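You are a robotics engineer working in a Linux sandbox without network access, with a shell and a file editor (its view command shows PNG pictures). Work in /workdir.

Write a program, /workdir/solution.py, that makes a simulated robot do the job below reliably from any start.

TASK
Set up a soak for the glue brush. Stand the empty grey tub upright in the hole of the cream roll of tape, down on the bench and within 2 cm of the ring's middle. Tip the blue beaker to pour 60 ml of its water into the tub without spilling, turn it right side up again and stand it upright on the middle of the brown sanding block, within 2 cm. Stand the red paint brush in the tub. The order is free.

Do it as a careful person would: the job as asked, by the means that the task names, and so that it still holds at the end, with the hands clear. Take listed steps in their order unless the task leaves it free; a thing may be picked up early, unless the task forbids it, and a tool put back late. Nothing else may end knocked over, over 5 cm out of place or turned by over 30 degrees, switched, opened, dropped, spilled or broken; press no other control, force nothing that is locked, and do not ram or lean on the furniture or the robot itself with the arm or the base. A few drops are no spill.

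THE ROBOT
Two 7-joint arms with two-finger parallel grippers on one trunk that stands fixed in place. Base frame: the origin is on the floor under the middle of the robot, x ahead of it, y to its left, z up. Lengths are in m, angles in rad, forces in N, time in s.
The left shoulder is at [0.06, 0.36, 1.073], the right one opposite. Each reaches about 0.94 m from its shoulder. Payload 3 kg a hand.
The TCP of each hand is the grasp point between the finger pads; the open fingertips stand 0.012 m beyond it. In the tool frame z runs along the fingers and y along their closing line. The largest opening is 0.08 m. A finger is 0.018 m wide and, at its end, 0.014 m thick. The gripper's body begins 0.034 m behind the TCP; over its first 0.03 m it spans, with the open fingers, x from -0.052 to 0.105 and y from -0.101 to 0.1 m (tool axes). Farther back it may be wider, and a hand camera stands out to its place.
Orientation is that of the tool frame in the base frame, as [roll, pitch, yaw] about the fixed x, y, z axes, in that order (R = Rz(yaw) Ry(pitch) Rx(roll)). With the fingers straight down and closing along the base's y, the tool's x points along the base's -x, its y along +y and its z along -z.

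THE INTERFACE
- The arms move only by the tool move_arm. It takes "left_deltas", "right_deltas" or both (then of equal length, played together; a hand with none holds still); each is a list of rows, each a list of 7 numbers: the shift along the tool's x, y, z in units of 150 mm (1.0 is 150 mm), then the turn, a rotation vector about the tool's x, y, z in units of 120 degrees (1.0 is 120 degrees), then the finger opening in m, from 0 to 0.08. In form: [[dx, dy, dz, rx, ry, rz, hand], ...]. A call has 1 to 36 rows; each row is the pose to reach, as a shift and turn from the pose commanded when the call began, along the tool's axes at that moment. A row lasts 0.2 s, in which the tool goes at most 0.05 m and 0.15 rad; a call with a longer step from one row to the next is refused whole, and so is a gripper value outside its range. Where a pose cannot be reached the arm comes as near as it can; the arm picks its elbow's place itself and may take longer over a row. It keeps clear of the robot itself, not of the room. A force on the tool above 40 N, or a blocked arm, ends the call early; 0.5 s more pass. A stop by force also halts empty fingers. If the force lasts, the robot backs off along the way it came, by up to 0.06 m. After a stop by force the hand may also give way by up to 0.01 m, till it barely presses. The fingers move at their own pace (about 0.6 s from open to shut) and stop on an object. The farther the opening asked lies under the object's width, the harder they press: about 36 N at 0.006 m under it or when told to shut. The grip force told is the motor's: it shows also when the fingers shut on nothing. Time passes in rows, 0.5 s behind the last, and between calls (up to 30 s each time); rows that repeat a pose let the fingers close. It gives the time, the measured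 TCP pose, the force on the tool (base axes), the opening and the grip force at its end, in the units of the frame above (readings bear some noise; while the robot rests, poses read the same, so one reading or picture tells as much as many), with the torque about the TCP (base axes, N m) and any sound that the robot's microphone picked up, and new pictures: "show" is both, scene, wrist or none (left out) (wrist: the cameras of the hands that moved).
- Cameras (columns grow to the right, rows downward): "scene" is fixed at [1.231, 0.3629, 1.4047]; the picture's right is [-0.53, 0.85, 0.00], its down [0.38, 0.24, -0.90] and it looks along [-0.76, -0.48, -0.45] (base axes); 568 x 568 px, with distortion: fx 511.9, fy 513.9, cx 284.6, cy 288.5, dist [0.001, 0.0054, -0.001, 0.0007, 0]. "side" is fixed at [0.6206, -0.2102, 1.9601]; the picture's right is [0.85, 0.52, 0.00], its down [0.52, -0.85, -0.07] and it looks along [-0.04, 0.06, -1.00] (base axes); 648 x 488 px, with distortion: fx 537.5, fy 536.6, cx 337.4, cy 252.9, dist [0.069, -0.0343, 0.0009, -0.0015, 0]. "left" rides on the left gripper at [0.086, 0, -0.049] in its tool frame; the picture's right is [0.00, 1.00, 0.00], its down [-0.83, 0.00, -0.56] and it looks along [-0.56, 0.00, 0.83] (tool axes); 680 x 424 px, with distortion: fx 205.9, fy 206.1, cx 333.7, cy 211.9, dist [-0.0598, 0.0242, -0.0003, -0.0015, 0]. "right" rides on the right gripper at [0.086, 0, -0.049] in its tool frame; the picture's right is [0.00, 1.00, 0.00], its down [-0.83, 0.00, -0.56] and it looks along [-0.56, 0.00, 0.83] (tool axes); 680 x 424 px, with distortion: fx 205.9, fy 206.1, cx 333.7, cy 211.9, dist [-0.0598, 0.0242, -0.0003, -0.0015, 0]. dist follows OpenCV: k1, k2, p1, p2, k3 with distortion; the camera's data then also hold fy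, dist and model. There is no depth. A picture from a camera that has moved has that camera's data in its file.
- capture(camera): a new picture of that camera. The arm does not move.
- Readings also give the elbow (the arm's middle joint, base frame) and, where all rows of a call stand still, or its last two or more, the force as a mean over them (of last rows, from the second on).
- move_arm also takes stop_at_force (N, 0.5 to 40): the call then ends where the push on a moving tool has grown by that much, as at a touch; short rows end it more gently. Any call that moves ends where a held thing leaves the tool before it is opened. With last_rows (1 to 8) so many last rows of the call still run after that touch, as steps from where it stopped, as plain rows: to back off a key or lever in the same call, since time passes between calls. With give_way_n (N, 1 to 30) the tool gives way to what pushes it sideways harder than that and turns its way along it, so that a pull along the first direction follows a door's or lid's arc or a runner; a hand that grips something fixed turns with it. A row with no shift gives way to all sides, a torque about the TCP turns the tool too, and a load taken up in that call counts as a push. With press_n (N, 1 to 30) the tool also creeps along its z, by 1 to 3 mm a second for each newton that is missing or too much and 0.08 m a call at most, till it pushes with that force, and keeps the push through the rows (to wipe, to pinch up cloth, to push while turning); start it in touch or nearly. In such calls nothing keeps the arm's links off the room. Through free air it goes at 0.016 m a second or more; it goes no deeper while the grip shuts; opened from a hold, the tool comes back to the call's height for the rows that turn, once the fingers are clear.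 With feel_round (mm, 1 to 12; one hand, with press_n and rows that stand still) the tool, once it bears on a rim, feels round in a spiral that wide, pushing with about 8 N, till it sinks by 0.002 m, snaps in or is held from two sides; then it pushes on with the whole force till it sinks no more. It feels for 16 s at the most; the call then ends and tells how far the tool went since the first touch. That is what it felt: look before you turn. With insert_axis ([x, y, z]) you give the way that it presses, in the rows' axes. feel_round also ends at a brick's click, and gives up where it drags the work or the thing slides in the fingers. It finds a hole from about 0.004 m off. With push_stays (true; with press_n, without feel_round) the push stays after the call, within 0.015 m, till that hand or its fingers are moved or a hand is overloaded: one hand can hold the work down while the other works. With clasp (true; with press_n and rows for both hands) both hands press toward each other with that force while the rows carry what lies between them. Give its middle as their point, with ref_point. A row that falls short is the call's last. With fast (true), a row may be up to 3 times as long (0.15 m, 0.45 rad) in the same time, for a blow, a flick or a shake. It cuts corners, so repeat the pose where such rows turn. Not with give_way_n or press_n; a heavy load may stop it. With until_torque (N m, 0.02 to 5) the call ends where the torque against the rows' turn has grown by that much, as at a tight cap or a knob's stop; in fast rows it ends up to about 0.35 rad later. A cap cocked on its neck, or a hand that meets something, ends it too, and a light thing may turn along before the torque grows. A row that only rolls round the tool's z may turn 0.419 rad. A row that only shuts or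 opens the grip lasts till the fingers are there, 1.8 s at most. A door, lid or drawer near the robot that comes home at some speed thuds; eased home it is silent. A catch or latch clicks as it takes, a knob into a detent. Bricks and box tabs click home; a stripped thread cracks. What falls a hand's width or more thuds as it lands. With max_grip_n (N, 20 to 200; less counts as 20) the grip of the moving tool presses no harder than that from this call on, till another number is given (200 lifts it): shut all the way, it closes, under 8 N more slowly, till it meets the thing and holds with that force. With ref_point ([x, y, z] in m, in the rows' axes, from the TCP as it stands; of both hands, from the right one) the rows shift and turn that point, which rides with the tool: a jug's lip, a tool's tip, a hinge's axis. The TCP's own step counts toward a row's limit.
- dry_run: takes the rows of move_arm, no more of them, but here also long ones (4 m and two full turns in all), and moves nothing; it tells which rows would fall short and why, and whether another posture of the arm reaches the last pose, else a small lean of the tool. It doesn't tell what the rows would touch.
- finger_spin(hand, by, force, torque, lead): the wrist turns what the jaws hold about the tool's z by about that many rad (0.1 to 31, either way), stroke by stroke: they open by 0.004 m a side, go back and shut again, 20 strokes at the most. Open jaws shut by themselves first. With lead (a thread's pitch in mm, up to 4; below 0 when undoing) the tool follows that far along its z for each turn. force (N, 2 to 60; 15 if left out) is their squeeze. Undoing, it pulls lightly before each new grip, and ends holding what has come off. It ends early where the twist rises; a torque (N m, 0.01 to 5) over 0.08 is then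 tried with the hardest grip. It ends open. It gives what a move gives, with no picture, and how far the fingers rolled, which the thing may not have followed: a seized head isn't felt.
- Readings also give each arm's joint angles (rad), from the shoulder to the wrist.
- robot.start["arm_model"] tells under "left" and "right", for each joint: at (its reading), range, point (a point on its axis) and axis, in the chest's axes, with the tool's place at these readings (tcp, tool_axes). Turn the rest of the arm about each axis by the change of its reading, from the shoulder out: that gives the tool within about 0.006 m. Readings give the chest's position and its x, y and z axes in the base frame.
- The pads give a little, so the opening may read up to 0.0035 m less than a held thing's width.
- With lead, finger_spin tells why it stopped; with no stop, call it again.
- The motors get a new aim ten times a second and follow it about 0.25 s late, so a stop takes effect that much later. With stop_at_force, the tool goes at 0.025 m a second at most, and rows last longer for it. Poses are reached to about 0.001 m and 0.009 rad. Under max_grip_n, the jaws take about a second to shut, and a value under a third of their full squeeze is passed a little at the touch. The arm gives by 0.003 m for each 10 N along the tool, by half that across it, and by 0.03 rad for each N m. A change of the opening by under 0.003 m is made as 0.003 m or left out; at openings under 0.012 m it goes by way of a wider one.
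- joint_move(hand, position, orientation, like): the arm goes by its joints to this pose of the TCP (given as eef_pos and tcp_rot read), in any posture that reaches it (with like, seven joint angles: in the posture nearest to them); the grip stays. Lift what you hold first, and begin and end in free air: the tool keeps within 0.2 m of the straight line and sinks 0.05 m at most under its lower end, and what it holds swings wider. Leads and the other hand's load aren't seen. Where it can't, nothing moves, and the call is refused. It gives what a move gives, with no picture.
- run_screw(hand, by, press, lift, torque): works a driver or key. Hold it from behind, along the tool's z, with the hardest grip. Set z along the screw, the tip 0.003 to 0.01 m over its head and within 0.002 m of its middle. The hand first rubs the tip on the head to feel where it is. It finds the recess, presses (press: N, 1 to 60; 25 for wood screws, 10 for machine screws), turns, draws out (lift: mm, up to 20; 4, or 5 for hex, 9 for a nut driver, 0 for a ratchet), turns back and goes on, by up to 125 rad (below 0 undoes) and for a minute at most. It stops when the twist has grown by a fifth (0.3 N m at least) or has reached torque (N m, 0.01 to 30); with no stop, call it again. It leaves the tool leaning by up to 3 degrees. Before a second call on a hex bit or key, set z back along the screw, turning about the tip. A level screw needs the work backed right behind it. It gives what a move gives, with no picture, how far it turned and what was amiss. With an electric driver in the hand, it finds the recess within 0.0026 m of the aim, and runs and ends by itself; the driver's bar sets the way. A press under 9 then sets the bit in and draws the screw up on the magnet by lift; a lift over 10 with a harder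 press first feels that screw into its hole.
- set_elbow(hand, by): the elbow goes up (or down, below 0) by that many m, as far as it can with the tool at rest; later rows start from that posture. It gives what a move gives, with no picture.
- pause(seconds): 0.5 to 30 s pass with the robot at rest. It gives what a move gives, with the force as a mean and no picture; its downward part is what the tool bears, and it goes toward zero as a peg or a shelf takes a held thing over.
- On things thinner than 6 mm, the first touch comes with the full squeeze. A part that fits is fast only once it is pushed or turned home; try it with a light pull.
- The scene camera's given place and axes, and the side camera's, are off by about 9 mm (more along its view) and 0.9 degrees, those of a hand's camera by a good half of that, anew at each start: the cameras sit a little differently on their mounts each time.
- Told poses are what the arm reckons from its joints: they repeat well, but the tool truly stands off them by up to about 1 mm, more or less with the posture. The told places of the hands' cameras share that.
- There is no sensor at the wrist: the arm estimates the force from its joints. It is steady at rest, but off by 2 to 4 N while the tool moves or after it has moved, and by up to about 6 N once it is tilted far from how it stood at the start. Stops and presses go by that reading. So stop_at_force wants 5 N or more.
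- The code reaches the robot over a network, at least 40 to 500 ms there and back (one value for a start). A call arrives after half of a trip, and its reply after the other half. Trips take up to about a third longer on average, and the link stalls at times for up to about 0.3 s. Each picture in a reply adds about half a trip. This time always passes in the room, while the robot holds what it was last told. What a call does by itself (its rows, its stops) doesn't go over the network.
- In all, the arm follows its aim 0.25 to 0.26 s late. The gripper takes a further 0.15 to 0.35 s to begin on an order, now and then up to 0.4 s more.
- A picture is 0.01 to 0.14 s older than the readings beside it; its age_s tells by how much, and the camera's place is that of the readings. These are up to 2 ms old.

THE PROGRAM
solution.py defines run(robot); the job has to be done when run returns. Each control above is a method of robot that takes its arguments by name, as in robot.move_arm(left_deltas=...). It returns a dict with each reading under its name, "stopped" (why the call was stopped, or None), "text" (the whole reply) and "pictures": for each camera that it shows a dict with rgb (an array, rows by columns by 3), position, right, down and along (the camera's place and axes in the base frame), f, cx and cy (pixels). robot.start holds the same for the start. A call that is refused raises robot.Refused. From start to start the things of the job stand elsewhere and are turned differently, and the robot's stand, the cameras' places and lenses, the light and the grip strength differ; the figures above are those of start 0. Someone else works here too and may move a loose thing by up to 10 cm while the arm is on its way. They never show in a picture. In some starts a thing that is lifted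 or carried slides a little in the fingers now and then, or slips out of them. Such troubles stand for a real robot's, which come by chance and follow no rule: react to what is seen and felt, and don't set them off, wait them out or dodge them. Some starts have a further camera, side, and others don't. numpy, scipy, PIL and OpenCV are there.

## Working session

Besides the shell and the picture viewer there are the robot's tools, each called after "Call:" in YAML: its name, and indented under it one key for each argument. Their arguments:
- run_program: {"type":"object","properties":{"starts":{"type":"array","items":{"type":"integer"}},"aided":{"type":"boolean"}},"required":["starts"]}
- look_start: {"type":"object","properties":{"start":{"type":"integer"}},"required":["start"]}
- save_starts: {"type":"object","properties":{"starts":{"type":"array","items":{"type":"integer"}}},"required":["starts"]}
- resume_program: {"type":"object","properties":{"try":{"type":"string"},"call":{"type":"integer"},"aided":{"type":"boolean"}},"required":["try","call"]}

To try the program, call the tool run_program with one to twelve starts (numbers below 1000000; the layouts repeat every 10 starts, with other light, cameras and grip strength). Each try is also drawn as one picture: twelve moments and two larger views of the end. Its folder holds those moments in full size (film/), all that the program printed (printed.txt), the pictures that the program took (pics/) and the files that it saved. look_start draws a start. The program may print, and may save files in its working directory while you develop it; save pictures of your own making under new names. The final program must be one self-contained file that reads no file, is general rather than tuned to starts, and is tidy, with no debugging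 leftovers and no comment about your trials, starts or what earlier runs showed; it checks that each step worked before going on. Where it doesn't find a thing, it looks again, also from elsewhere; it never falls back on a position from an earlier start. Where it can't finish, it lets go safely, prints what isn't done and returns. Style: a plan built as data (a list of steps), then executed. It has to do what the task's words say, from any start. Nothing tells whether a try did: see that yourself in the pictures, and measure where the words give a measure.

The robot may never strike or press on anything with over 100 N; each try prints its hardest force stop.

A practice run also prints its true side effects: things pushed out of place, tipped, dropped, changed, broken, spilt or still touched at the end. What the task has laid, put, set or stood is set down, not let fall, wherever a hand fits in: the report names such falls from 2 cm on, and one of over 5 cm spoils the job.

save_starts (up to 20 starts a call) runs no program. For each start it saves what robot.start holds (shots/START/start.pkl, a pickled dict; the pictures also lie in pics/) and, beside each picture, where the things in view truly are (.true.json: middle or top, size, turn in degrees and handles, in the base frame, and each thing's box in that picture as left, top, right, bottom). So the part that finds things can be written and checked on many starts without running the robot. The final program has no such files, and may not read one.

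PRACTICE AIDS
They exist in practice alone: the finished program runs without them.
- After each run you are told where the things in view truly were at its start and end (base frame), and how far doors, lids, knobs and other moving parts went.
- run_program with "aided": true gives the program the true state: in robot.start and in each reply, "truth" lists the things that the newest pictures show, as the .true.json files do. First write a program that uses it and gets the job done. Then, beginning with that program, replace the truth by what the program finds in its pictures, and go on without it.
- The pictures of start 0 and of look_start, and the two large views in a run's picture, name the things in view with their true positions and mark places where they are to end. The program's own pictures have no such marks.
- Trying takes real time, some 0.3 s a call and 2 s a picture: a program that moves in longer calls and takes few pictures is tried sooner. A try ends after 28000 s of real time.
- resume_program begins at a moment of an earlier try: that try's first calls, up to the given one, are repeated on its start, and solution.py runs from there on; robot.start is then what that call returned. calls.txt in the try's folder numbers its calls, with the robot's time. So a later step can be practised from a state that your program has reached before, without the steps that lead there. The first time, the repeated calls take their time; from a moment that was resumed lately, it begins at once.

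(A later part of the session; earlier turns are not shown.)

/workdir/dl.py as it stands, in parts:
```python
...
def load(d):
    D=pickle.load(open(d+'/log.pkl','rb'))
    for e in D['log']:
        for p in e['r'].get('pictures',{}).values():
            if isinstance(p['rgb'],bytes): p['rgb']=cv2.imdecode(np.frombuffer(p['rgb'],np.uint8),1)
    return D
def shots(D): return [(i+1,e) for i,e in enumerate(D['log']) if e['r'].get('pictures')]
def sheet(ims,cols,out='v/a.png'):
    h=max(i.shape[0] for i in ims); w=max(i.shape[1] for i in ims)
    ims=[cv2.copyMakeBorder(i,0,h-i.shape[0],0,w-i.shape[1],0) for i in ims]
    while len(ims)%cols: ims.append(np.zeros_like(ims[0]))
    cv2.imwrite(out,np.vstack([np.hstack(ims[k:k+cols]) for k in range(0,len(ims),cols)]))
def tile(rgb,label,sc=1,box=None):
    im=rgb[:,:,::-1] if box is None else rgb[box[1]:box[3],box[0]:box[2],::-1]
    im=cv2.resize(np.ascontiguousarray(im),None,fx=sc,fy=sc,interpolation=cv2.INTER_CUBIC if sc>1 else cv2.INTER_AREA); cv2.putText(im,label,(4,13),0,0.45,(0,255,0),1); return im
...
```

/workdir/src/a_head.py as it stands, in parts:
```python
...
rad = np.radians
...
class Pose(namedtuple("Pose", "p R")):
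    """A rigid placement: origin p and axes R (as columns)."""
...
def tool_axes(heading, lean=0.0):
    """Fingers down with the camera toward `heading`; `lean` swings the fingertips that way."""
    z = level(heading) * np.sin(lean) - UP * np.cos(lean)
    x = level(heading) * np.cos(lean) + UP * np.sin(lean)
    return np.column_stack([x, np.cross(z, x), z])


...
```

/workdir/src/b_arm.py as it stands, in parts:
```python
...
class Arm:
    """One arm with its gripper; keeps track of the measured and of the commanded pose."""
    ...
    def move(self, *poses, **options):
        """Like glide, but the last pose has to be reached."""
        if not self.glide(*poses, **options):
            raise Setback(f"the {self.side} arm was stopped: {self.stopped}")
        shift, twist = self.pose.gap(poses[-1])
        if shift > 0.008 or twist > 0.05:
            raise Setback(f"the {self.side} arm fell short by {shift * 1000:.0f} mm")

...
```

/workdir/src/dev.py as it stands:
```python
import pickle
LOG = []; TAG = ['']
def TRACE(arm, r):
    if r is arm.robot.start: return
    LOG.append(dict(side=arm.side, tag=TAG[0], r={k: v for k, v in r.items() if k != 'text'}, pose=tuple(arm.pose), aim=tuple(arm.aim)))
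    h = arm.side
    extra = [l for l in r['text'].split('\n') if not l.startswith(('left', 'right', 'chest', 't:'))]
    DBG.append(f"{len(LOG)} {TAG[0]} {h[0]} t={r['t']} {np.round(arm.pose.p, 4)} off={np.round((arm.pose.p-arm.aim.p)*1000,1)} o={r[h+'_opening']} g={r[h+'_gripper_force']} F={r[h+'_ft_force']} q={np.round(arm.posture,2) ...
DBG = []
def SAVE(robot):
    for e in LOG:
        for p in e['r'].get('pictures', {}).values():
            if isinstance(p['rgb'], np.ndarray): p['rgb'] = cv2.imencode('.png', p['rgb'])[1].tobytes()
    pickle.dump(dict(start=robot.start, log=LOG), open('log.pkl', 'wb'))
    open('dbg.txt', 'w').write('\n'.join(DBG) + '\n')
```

```bash
cd /workdir && tail -12 runs/008_start9/dbg.txt | cut -c1-330; echo; sed -n 28,62p runs/008_start0/dbg.txt | cut -c1-230
```

```text
51 t58 l t=86.3 [0.7269 0.0192 1.0131] off=[0.2 0.5 0.1] o=0.0657 g=45.3 F=[-0.5, 1.3, 0.0] q=[0.16 0.73 0.15 1.33 1.01 1.28 1.17] []
52   look up1 in hand [-35.2  -0.6  13.2] tilt 18
53 up1 l t=90.8 [0.7231 0.0117 0.9939] off=[-0.  -0.6  0.5] o=0.0657 g=44.7 F=[-1.8, -0.2, -0.2] q=[ 0.57  0.56 -0.14  1.55  0.37  0.78  1.4 ] []
54 up1 l t=98.1 [0.7194 0.007  0.9894] off=[ 0.1  0.3 -0.3] o=0.0657 g=44.8 F=[-0.8, -0.3, -0.3] q=[ 0.76  0.56 -0.3   1.61  0.09  0.68  1.6 ] []
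55   look t66 in hand [-35.5  -0.9  13.1] tilt 83
56 t66 l t=102.7 [0.7235 0.0126 1.0003] off=[ 0.1 -0.1 -0.4] o=0.0657 g=44.9 F=[-1.5, 0.5, 0.6] q=[ 0.42  0.59 -0.02  1.49  0.59  0.91  1.28] []
57   look t35b in hand [-35.2  -1.6  12.8] tilt 53
58 t35b l t=107.4 [0.7225 0.0115 1.0125] off=[-0.1 -0.  -0.4] o=0.0657 g=45.0 F=[-1.6, 0.9, -0.2] q=[0.16 0.72 0.17 1.35 1.01 1.26 1.17] []
59   look up2 in hand [-34.6  -1.   13. ] tilt 18
60 up2 l t=115.2 [0.7552 0.4947 1.0137] off=[ 0.  -0.2  0.6] o=0.0652 g=44.9 F=[-1.3, 2.1, 1.3] q=[-0.26  0.44 -0.1   1.8   1.4   0.96  1.08] []
61   look block_view in hand [-34.5  -2.1  13.6] tilt 18
62 block_view l t=118.6 [0.8058 0.4464 0.9623] off=[0. 0. 0.] o=0.0652 g=44.8 F=[-2.2, 1.8, 17.2] q=[-0.21  0.61 -0.04  1.66  1.48  0.85  1.06] []

39   look beaker_held in hand [-18.8  -0.2  16.5] tilt 0
40 beaker_held l t=51.3 [0.7611 0.1138 1.0151] off=[-0.1  0.1  0.1] o=0.0648 g=35.8 F=[3.0, -0.3, -0.8] q=[0.19 0.5  0.03 1.71 1.4  0.82 1.15] []
41   look beaker_lift in hand [-18.2  -1.   16.8] tilt 0
42 beaker_lift l t=54.2 [ 0.7665 -0.0061  1.0125] off=[-0.5  0.   0.2] o=0.064 g=34.2 F=[0.1, 1.3, -0.1] q=[0.24 0.86 0.07 1.13 1.07 1.25 1.26] []
43   look up0 in hand [-16.4  -1.1  14.8] tilt 2
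44 up0 l t=57.6 [ 0.7687 -0.0036  1.019 ] off=[ 0.1 -0.  -0.1] o=0.064 g=33.5 F=[2.9, 1.2, -1.3] q=[ 0.38  0.78 -0.06  1.17  0.84  1.12  1.33] []
45   look t20 in hand [-15.6  -0.5  14.5] tilt 20
46 t20 l t=61.3 [ 0.7679 -0.0043  1.    ] off=[-0.2  0.1  0.2] o=0.0636 g=32.5 F=[1.6, 0.4, -0.7] q=[ 0.5   0.75 -0.16  1.24  0.66  0.98  1.37] []
47   look t35 in hand [-12.2  -1.6  15.9] tilt 32
48 t35 l t=69.2 [ 0.7648 -0.0102  0.9903] off=[ 0.   0.1 -0.1] o=0.0636 g=32.2 F=[1.7, -1.2, -0.1] q=[ 0.73  0.74 -0.35  1.31  0.34  0.83  1.54] []
49 t35 l t=70.3 [ 0.7648 -0.0102  0.9903] off=[ 0.   0.1 -0.1] o=0.0636 g=32.6 F=[1.7, -1.2, -0.1] q=[ 0.73  0.74 -0.35  1.31  0.34  0.83  1.54] []
50   look t58 in hand [-12.8  -0.6  16.4] tilt 55
51 t58 l t=76.0 [ 0.7671 -0.0066  1.0126] off=[-0.  -0.4  0.3] o=0.0636 g=32.6 F=[2.5, 0.9, 0.2] q=[0.25 0.86 0.05 1.12 1.09 1.26 1.26] []
52   look up1 in hand [-12.5  -1.1  15.6] tilt 5
53 up1 l t=80.2 [ 0.7663 -0.0082  0.9918] off=[ 0.  -0.4 -0.4] o=0.0636 g=32.0 F=[2.4, -0.9, -0.5] q=[ 0.66  0.74 -0.29  1.28  0.47  0.88  1.47] []
54 up1 l t=87.2 [ 0.7627 -0.0131  0.989 ] off=[-0.2  0.3  0.1] o=0.0636 g=31.6 F=[1.2, -0.2, -1.0] q=[ 0.82  0.76 -0.44  1.31  0.24  0.82  1.61] []
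55   look t66 in hand [-12.9  -1.   16. ] tilt 63
56 t66 l t=91.4 [ 0.7686 -0.0043  0.9998] off=[0.4 0.1 0. ] o=0.0636 g=31.6 F=[4.2, 1.1, 0.2] q=[ 0.51  0.75 -0.16  1.24  0.66  0.98  1.37] []
57   look t35b in hand [-11.8  -0.9  15.7] tilt 32
58 t35b l t=95.9 [ 0.767  -0.0059  1.012 ] off=[-0.1  0.2 -0.2] o=0.0632 g=31.7 F=[3.3, 1.6, 1.4] q=[0.23 0.86 0.09 1.13 1.06 1.25 1.27] []
59   look up2 in hand [-10.2  -0.5  16.4] tilt 7
60 up2 l t=101.3 [0.5695 0.2539 1.0127] off=[-0.5  0.   0.4] o=0.0632 g=31.3 F=[1.6, -1.1, 0.7] q=[ 0.11 -0.12 -0.02  2.53  1.78  0.67  0.85] []
61   look block_view in hand [-9.8 -0.5 16.5] tilt 7
62 block_view l t=104.4 [0.6155 0.2005 0.9529] off=[-0.  -0.1  0.3] o=0.0632 g=31.2 F=[2.3, 0.7, 1.1] q=[0.16 0.16 0.04 2.34 2.   0.62 0.67] []
63   look block_near in hand [-9.8 -1.4 16.9] tilt 7
64 block_near l t=106.8 [0.6157 0.2006 0.9422] off=[ 0.1 -0.  -0.2] o=0.0632 g=31.2 F=[1.4, 0.3, 0.8] q=[0.16 0.18 0.04 2.34 2.03 0.63 0.64] []
65 block_near l t=108.4 [0.6157 0.2006 0.9422] off=[ 0.1 -0.  -0.2] o=0.08 g=0.0 F=[1.4, 0.3, 1.6] q=[0.16 0.18 0.04 2.34 2.03 0.63 0.64] []
66 block_near l t=110.5 [0.6011 0.2173 0.9851] off=[-0.3  0.1  0.2] o=0.08 g=0.0 F=[2.1, 0.2, 0.7] q=[0.14 0.04 0.03 2.41 1.91 0.62 0.76] []
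67 block_near l t=112.5 [0.6014 0.2174 1.0855] off=[-0.   0.2  0.5] o=0.08 g=0.1 F=[0.6, 0.6, 0.6] q=[ 0.14 -0.16  0.04  2.4   1.64  0.58  1.11] []
69 beaker_done l t=116.5 [0.5    0.4499 1.1502] off=[ 0.  -0.1  0.2] o=0.08 g=0.1 F=[2.2, -0.1, 1.0] q=[ 0.15 -0.37 -0.31  2.23 -0.11  1.26 -0.11] []
70 beaker_done r t=120.0 [ 0.7661 -0.4184  1.0664] off=[ 0.5 -0.2  0.2] o=0.08 g=0.0 F=[1.4, -0.7, -0.7] q=[ 0.02  0.79 -0.01  0.89 -0.32  1.73 -0.91] []
72 brush_high r t=122.2 [ 0.7655 -0.4179  0.9257] off=[-0.   0.2 -0.3] o=0.045 g=0.0 F=[0.2, 0.3, -0.2] q=[ 0.01  0.84 -0.    1.16 -0.32  1.42 -0.81] []
74 brush_low r t=123.9 [ 0.7686 -0.3639  0.878 ] off=[ 0.1  0.5 -0.1] o=0.045 g=0.1 F=[1.8, -1.0, -0.4] q=[ 0.07  0.95  0.    1.07 -0.28  1.45 -0.64] []
75 brush_low r t=124.9 [ 0.7691 -0.3649  0.8665] off=[ 0.5 -0.3  0.3] o=0.045 g=0.1 F=[2.8, 0.7, -1.0] q=[ 0.07  0.97  0.    1.06 -0.28  1.44 -0.64] []
76 brush_low r t=126.5 [ 0.7686 -0.3645  0.866 ] off=[-0.   0.1 -0.2] o=0.0228 g=36.6 F=[2.6, -0.1, -1.1] q=[ 0.07  0.97  0.    1.07 -0.28  1.43 -0.64] []
```

```bash
cd /workdir && sed -n 28,52p runs/008_start9/dbg.txt | cut -c1-230; python3 dl.py '008_start9,008_start0' 4 0.75 100,0,580,424 beaker_held beaker_lift up0 t20 t35 t58 up1 up2
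```

```text
39   look beaker_held in hand [-19.2   0.2  17.4] tilt 0
40 beaker_held l t=57.5 [0.7377 0.3116 1.0148] off=[-0.1  0.1 -0.2] o=0.0664 g=44.8 F=[-2.1, 1.0, 0.6] q=[-0.11  0.38 -0.01  1.87  1.32  1.01  1.05] []
41   look beaker_lift in hand [-30.6   0.3  24.6] tilt 1
42 beaker_lift l t=63.0 [0.7229 0.0156 1.0141] off=[1.  0.1 0.9] o=0.0664 g=44.8 F=[-0.8, 2.6, 2.5] q=[0.15 0.72 0.17 1.36 1.01 1.26 1.16] []
43   look up0 in hand [-30.9   0.7  24.7] tilt 1
44 up0 l t=67.0 [0.7226 0.0143 1.0202] off=[ 0.4 -0.4  0.1] o=0.0664 g=44.9 F=[-0.8, 0.6, 1.4] q=[0.29 0.62 0.07 1.42 0.78 1.09 1.23] []
45   look t20 in hand [-30.5   0.6  24.3] tilt 19
46 t20 l t=70.9 [0.7233 0.0164 1.0002] off=[-0.1 -0.2 -0.5] o=0.0659 g=45.4 F=[-0.3, 0.1, -1.4] q=[ 0.41  0.58 -0.01  1.5   0.58  0.91  1.28] []
47   look t35 in hand [-35.1  -0.9  12.5] tilt 53
48 t35 l t=79.1 [0.7237 0.0135 0.991 ] off=[ 0.3 -0.2 -0.2] o=0.0657 g=44.6 F=[-0.2, 0.8, -0.1] q=[ 0.66  0.56 -0.22  1.58  0.25  0.72  1.48] []
49 t35 l t=80.4 [0.7237 0.0135 0.991 ] off=[ 0.3 -0.2 -0.2] o=0.0657 g=44.7 F=[-0.1, 0.6, -0.1] q=[ 0.66  0.56 -0.22  1.58  0.25  0.72  1.48] []
50   look t58 in hand [-35.2  -0.6  12.6] tilt 75
51 t58 l t=86.3 [0.7269 0.0192 1.0131] off=[0.2 0.5 0.1] o=0.0657 g=45.3 F=[-0.5, 1.3, 0.0] q=[0.16 0.73 0.15 1.33 1.01 1.28 1.17] []
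52   look up1 in hand [-35.2  -0.6  13.2] tilt 18
53 up1 l t=90.8 [0.7231 0.0117 0.9939] off=[-0.  -0.6  0.5] o=0.0657 g=44.7 F=[-1.8, -0.2, -0.2] q=[ 0.57  0.56 -0.14  1.55  0.37  0.78  1.4 ] []
54 up1 l t=98.1 [0.7194 0.007  0.9894] off=[ 0.1  0.3 -0.3] o=0.0657 g=44.8 F=[-0.8, -0.3, -0.3] q=[ 0.76  0.56 -0.3   1.61  0.09  0.68  1.6 ] []
55   look t66 in hand [-35.5  -0.9  13.1] tilt 83
56 t66 l t=102.7 [0.7235 0.0126 1.0003] off=[ 0.1 -0.1 -0.4] o=0.0657 g=44.9 F=[-1.5, 0.5, 0.6] q=[ 0.42  0.59 -0.02  1.49  0.59  0.91  1.28] []
57   look t35b in hand [-35.2  -1.6  12.8] tilt 53
58 t35b l t=107.4 [0.7225 0.0115 1.0125] off=[-0.1 -0.  -0.4] o=0.0657 g=45.0 F=[-1.6, 0.9, -0.2] q=[0.16 0.72 0.17 1.35 1.01 1.26 1.17] []
59   look up2 in hand [-34.6  -1.   13. ] tilt 18
60 up2 l t=115.2 [0.7552 0.4947 1.0137] off=[ 0.  -0.2  0.6] o=0.0652 g=44.9 F=[-1.3, 2.1, 1.3] q=[-0.26  0.44 -0.1   1.8   1.4   0.96  1.08] []
61   look block_view in hand [-34.5  -2.1  13.6] tilt 18
62 block_view l t=118.6 [0.8058 0.4464 0.9623] off=[0. 0. 0.] o=0.0652 g=44.8 F=[-2.2, 1.8, 17.2] q=[-0.21  0.61 -0.04  1.66  1.48  0.85  1.06] []
```

View /workdir/v/a.png

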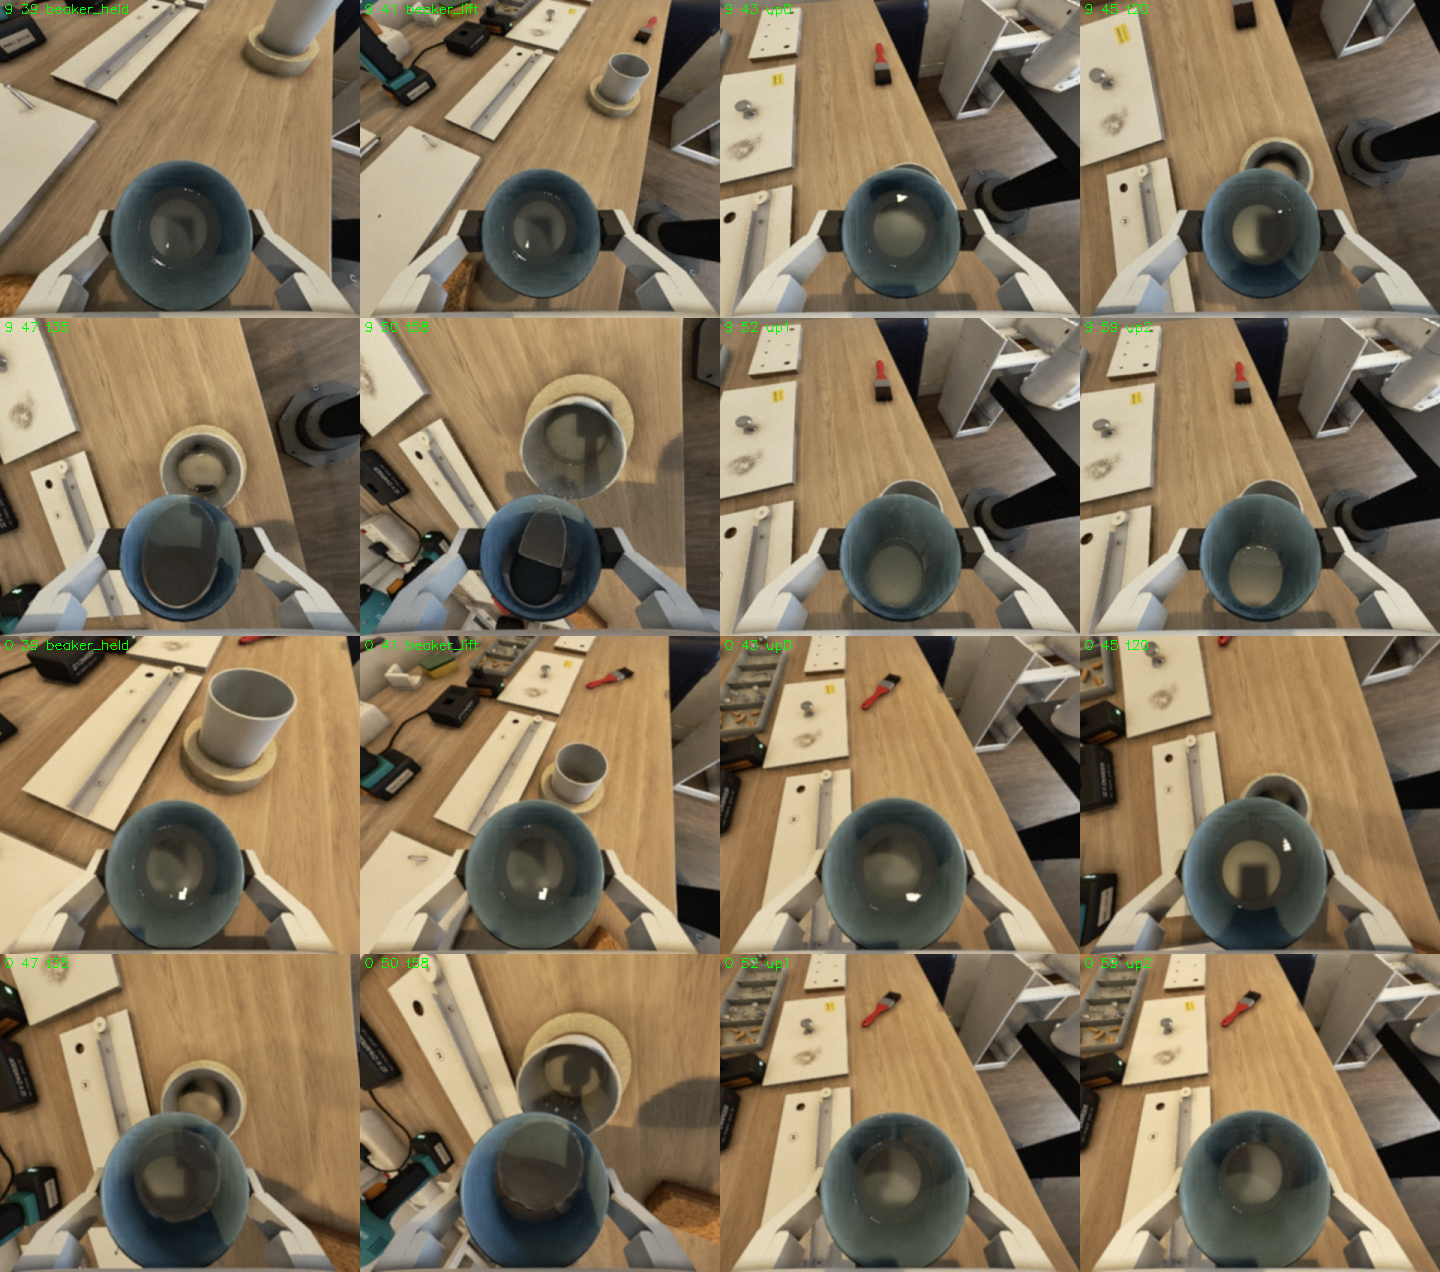

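```bash
cd /workdir && python3 dl.py '007_start*,008_start4,008_start5,008_start6' 6 1.25 230,195,440,420 beaker_lift t20 t35 up1 t35b up2
```

```text
(no output)
```

View /workdir/v/a.png

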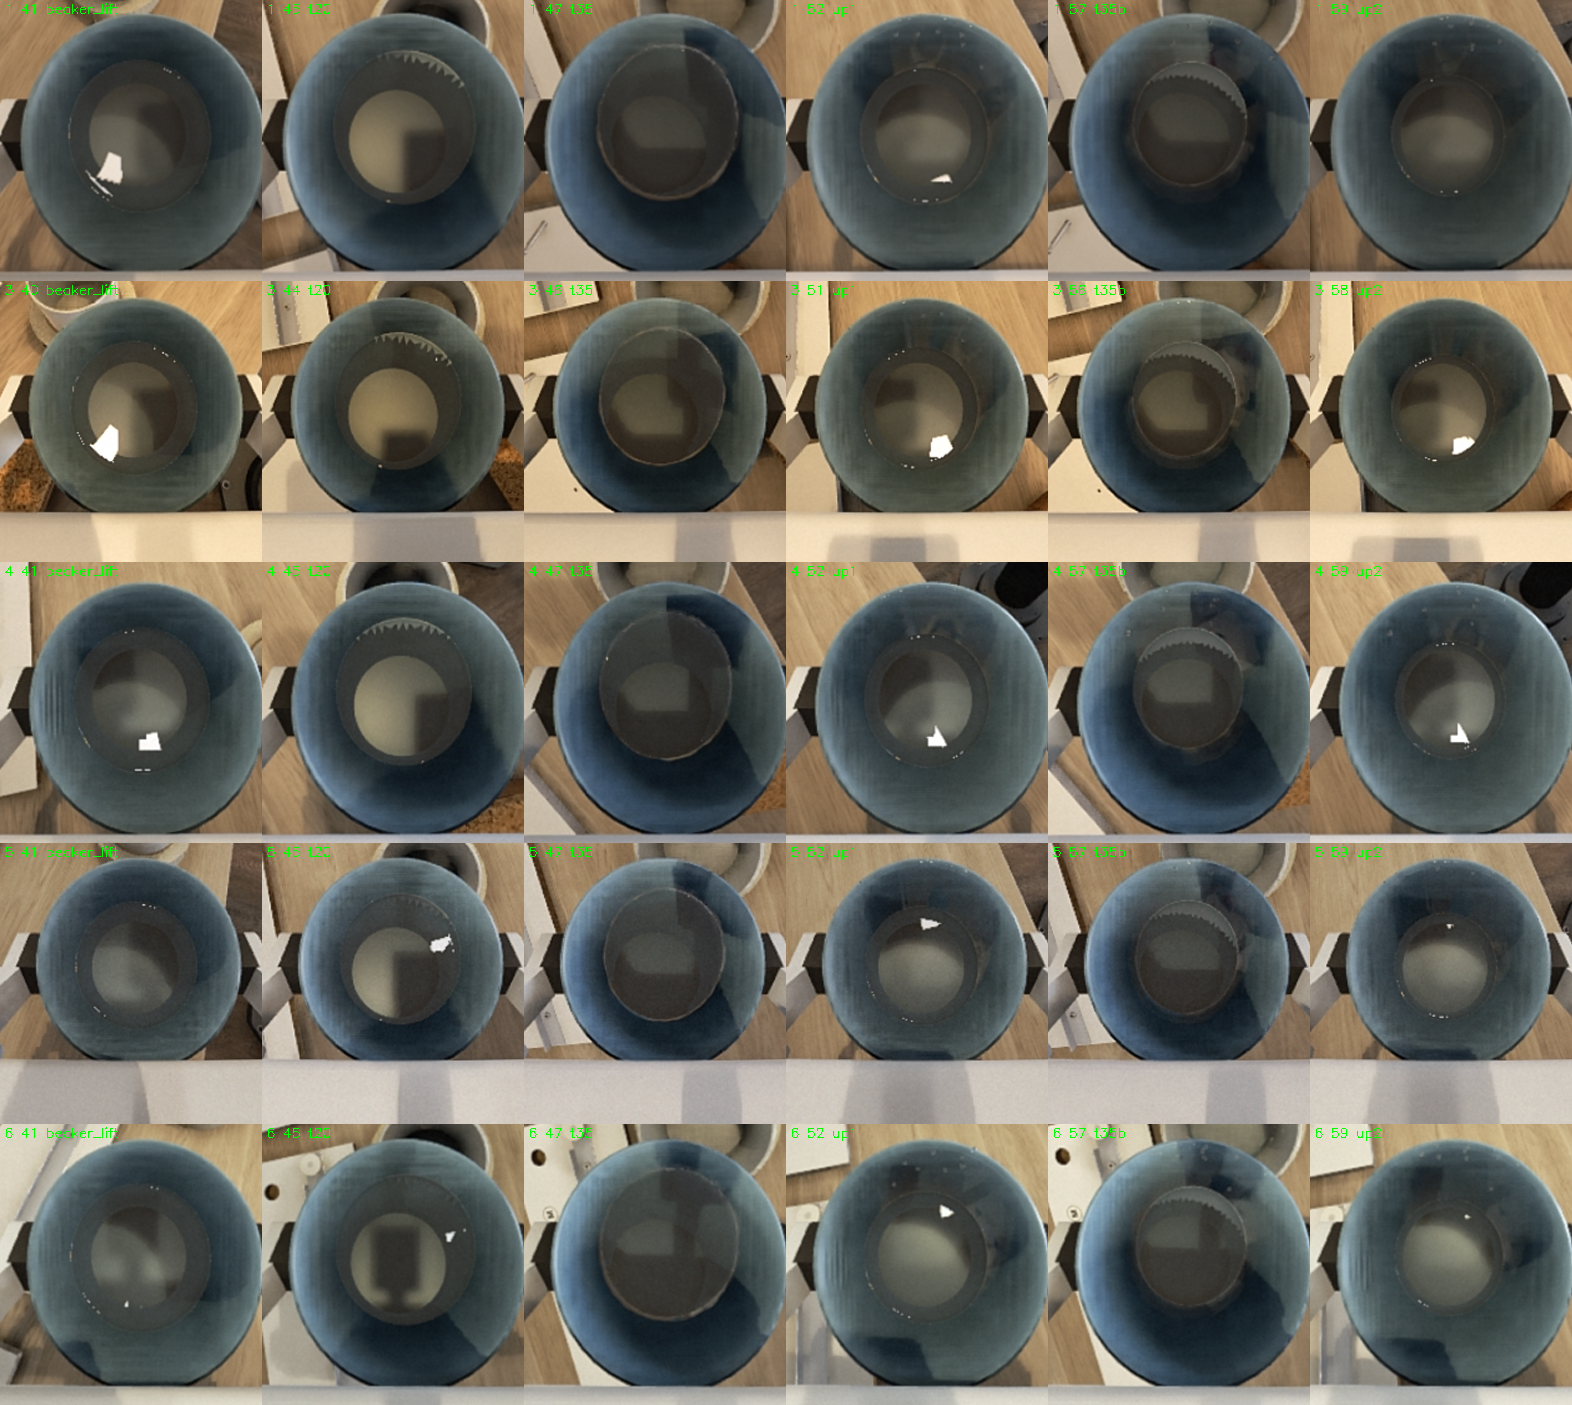

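```bash
cd /workdir && cat > w1.py <<'E'
from dl import *
ims=[]
for d in sorted(glob.glob('runs/007_start*'))+['runs/008_start%d'%s for s in (4,5,6)]:
    D=load(d)
    for i,e in shots(D):
        if e['tag'] in ('beaker_lift','t20','t35','up1','t35b','up2'):
            p=e['r']['pictures']['left']; x,y=int(p['cx']),int(p['cy'])+95
            c=cv2.GaussianBlur(p['rgb'].astype(np.float32),(0,0),0.8)[y-100:y+100,x-100:x+100]+4
            ch=np.log((c[...,1]+c[...,2])/2/c[...,0])
            g=np.clip((ch+0.15)/0.75*255,0,255).astype(np.uint8)
            ims.append(tile(cv2.applyColorMap(g,cv2.COLORMAP_TURBO)[...,::-1],e['tag'],1.3))
sheet(ims,6)
E
python3 w1.py
```

```text
(no output)
```

View /workdir/v/a.png

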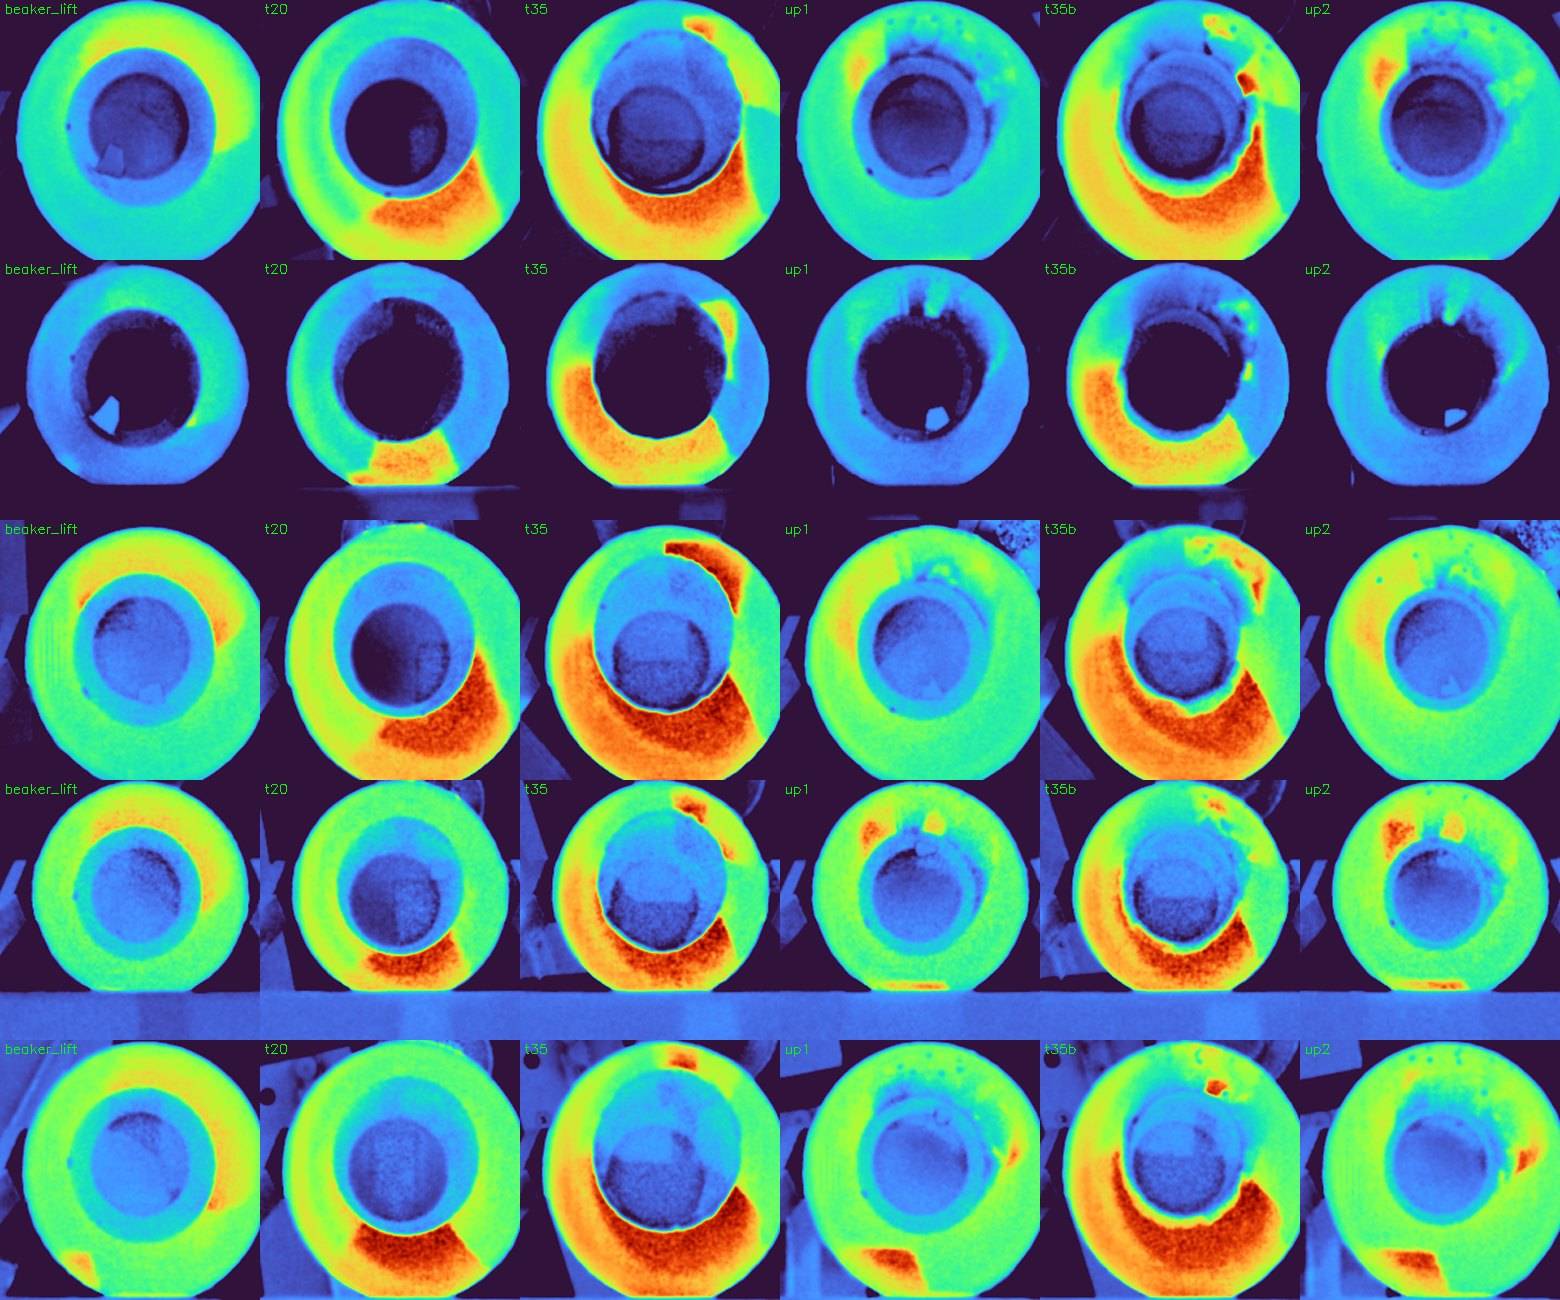

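```bash
cd /workdir && cat > e6.py <<'E'
def job(robot):
    L,R=Arm(robot,'left'),Arm(robot,'right')
    def look(A,tag):
        TAG[0]=tag; r=robot.capture(camera=A.side)
        LOG.append(dict(side=A.side,tag=tag,r=r,pose=tuple(A.pose),aim=tuple(A.aim)))
    V=[(0.62,0.28,1.13,0,0),(0.64,0.42,1.05,-50,0),(0.70,0.28,1.04,0,30),(0.62,0.10,1.05,50,0),(0.66,0.05,1.10,0,10),(0.62,0.28,1.02,0,-15),(0.68,0.36,1.02,-80,20)]
    for A,s in((L,1),(R,-1)):
        for k,(x,y,z,h,l) in enumerate(V):
            A.move(Pose(np.array([x,y*s,z]),tool_axes(np.pi+rad(h)*s,rad(l)))); look(A,'cal%d'%k)
        A.move(Pose(np.array([0.5,0.45*s,1.15]),tool_axes(np.pi)))
E
cat src/a_head.py src/b_arm.py src/c_routes.py src/dev.py e6.py > solution.py; python3 - <<'E'
import pickle,numpy as np
for s in range(20):
    S=pickle.load(open(f'/workdir/shots/{s}/start.pkl','rb'))
    print(s,S['left_eef_pos'],S['left_tcp_rot'],S['right_eef_pos'],S['right_tcp_rot'],S['chest position'],[ (round(S['pictures'][h]['f']),round(S['pictures'][h]['cx']),round(S['pictures'][h]['cy']),S['pictures'][h]['rgb'].shape[:2]) for h in('left','right')])
print({k:v for k,v in S['pictures']['left'].items() if k!='rgb'})
E
```

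```text
0 [0.5083, 0.0819, 1.2318] [3.141, 0.0, 3.14] [0.5139, -0.3981, 1.1808] [-3.142, 0.0, -3.142] [-0.0, 0.0, 1.073] [(206, 334, 212, (424, 680)), (206, 334, 212, (424, 680))]
1 [0.6416, 0.2134, 1.1738] [3.142, 0.0, -3.141] [0.6037, -0.3047, 1.2321] [3.142, 0.0, -3.142] [0.0001, -0.0001, 1.073] [(206, 334, 212, (424, 680)), (206, 334, 212, (424, 680))]
2 [0.5458, 0.1374, 1.2699] [3.141, 0.0, 3.14] [0.4901, -0.2145, 1.2368] [3.14, -0.002, 3.138] [-0.0, 0.0, 1.0731] [(206, 334, 212, (424, 680)), (206, 334, 212, (424, 680))]
3 [0.5735, 0.1156, 1.2651] [-3.142, 0.0, 3.142] [0.5502, -0.3858, 1.2534] [-3.142, 0.002, 3.142] [0.0, -0.0003, 1.0731] [(206, 334, 212, (424, 680)), (206, 334, 212, (424, 680))]
4 [0.4901, 0.1621, 1.2558] [-3.141, 0.0, -3.142] [0.5192, -0.3424, 1.2523] [3.141, 0.0, 3.141] [0.0001, -0.0, 1.0731] [(206, 334, 212, (424, 680)), (206, 334, 212, (424, 680))]
5 [0.4621, 0.1474, 1.2676] [3.141, 0.0, 3.14] [0.485, -0.3378, 1.2109] [-3.141, 0.0, -3.141] [-0.0, -0.0, 1.0729] [(206, 334, 212, (424, 680)), (206, 334, 212, (424, 680))]
6 [0.6346, 0.1864, 1.1915] [-3.142, 0.0, 3.141] [0.4615, -0.3557, 1.1999] [3.141, -0.002, 3.141] [0.0001, -0.0001, 1.0731] [(206, 334, 212, (424, 680)), (206, 334, 212, (424, 680))]
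7 [0.6488, 0.2576, 1.1999] [3.141, -0.002, -3.138] [0.54, -0.3122, 1.2529] [3.141, 0.0, -3.141] [-0.0, 0.0001, 1.0731] [(206, 334, 212, (424, 680)), (206, 334, 212, (424, 680))]
8 [0.5669, 0.145, 1.2499] [-3.142, 0.0, 3.14] [0.6393, -0.2597, 1.2042] [-3.141, 0.0, -3.142] [-0.0001, 0.0, 1.073] [(206, 334, 212, (424, 680)), (206, 334, 212, (424, 680))]
9 [0.6335, 0.2349, 1.2686] [-3.141, 0.0, -3.142] [0.5115, -0.2949, 1.2494] [-3.14, 0.002, -3.141] [-0.0001, -0.0001, 1.073] [(206, 334, 212, (424, 680)), (206, 334, 212, (424, 680))]
10 [0.4729, 0.1092, 1.256] [-3.142, 0.0, -3.14] [0.5303, -0.3533, 1.1848] [-3.141, 0.0, -3.141] [-0.0, 0.0001, 1.073] [(206, 334, 212, (424, 680)), (206, 334, 212, (424, 680))]
11 [0.461, 0.151, 1.2652] [3.141, 0.0, -3.141] [0.6163, -0.3225, 1.215] [-3.141, 0.0, 3.14] [-0.0, -0.0, 1.0728] [(206, 334, 212, (424, 680)), (206, 334, 212, (424, 680))]
12 [0.5331, 0.2301, 1.2735] [-3.142, 0.0, 3.141] [0.598, -0.298, 1.1899] [-3.142, 0.002, -3.141] [0.0, -0.0003, 1.073] [(206, 334, 212, (424, 680)), (206, 334, 212, (424, 680))]
13 [0.5941, 0.1604, 1.2675] [3.142, 0.0, -3.14] [0.4755, -0.3233, 1.2354] [-3.142, 0.0, -3.141] [0.0001, 0.0002, 1.0733] [(206, 334, 212, (424, 680)), (206, 334, 212, (424, 680))]
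14 [0.5056, 0.1008, 1.2143] [-3.141, 0.0, 3.142] [0.4344, -0.2935, 1.195] [3.142, 0.0, -3.141] [-0.0001, -0.0001, 1.0729] [(206, 334, 212, (424, 680)), (206, 334, 212, (424, 680))]
15 [0.6025, 0.1552, 1.2576] [-3.141, 0.0, 3.141] [0.555, -0.402, 1.2327] [3.141, 0.0, 3.142] [-0.0001, 0.0002, 1.0729] [(206, 334, 212, (424, 680)), (206, 334, 212, (424, 680))]
16 [0.6537, 0.1878, 1.2162] [3.142, 0.0, 3.142] [0.4783, -0.3119, 1.2558] [-3.14, 0.002, -3.14] [-0.0, 0.0002, 1.0729] [(206, 334, 212, (424, 680)), (206, 334, 212, (424, 680))]
17 [0.6114, 0.1843, 1.2356] [3.141, 0.0, 3.141] [0.5314, -0.3358, 1.2131] [3.141, 0.0, 3.142] [0.0, -0.0001, 1.0732] [(206, 334, 212, (424, 680)), (206, 334, 212, (424, 680))]
18 [0.6441, 0.2689, 1.2229] [3.141, 0.0, 3.14] [0.5479, -0.2683, 1.2653] [3.142, 0.0, 3.14] [-0.0001, -0.0001, 1.0731] [(206, 334, 212, (424, 680)), (206, 334, 212, (424, 680))]
19 [0.6099, 0.2589, 1.2565] [-3.142, 0.0, 3.14] [0.6473, -0.2594, 1.2107] [-3.141, 0.0, 3.142] [0.0002, -0.0001, 1.073] [(206, 334, 212, (424, 680)), (206, 334, 212, (424, 680))]
{'position': array([0.5241, 0.2577, 1.3063]), 'right': array([1.1e-03, 1.0e+00, 1.0e-04]), 'down': array([ 0.8268, -0.0009,  0.5625]), 'along': array([ 5.625e-01, -6.000e-04, -8.268e-01]), 'f': 205.9, 'cx': 333.7, 'cy': 211.9, 'fy': 206.1, 'dist': array([-0.0598,  0.0242, -0.0003, -0.0015,  0.    ]), 'model': 'radial', 'age_s': 0.094}
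```

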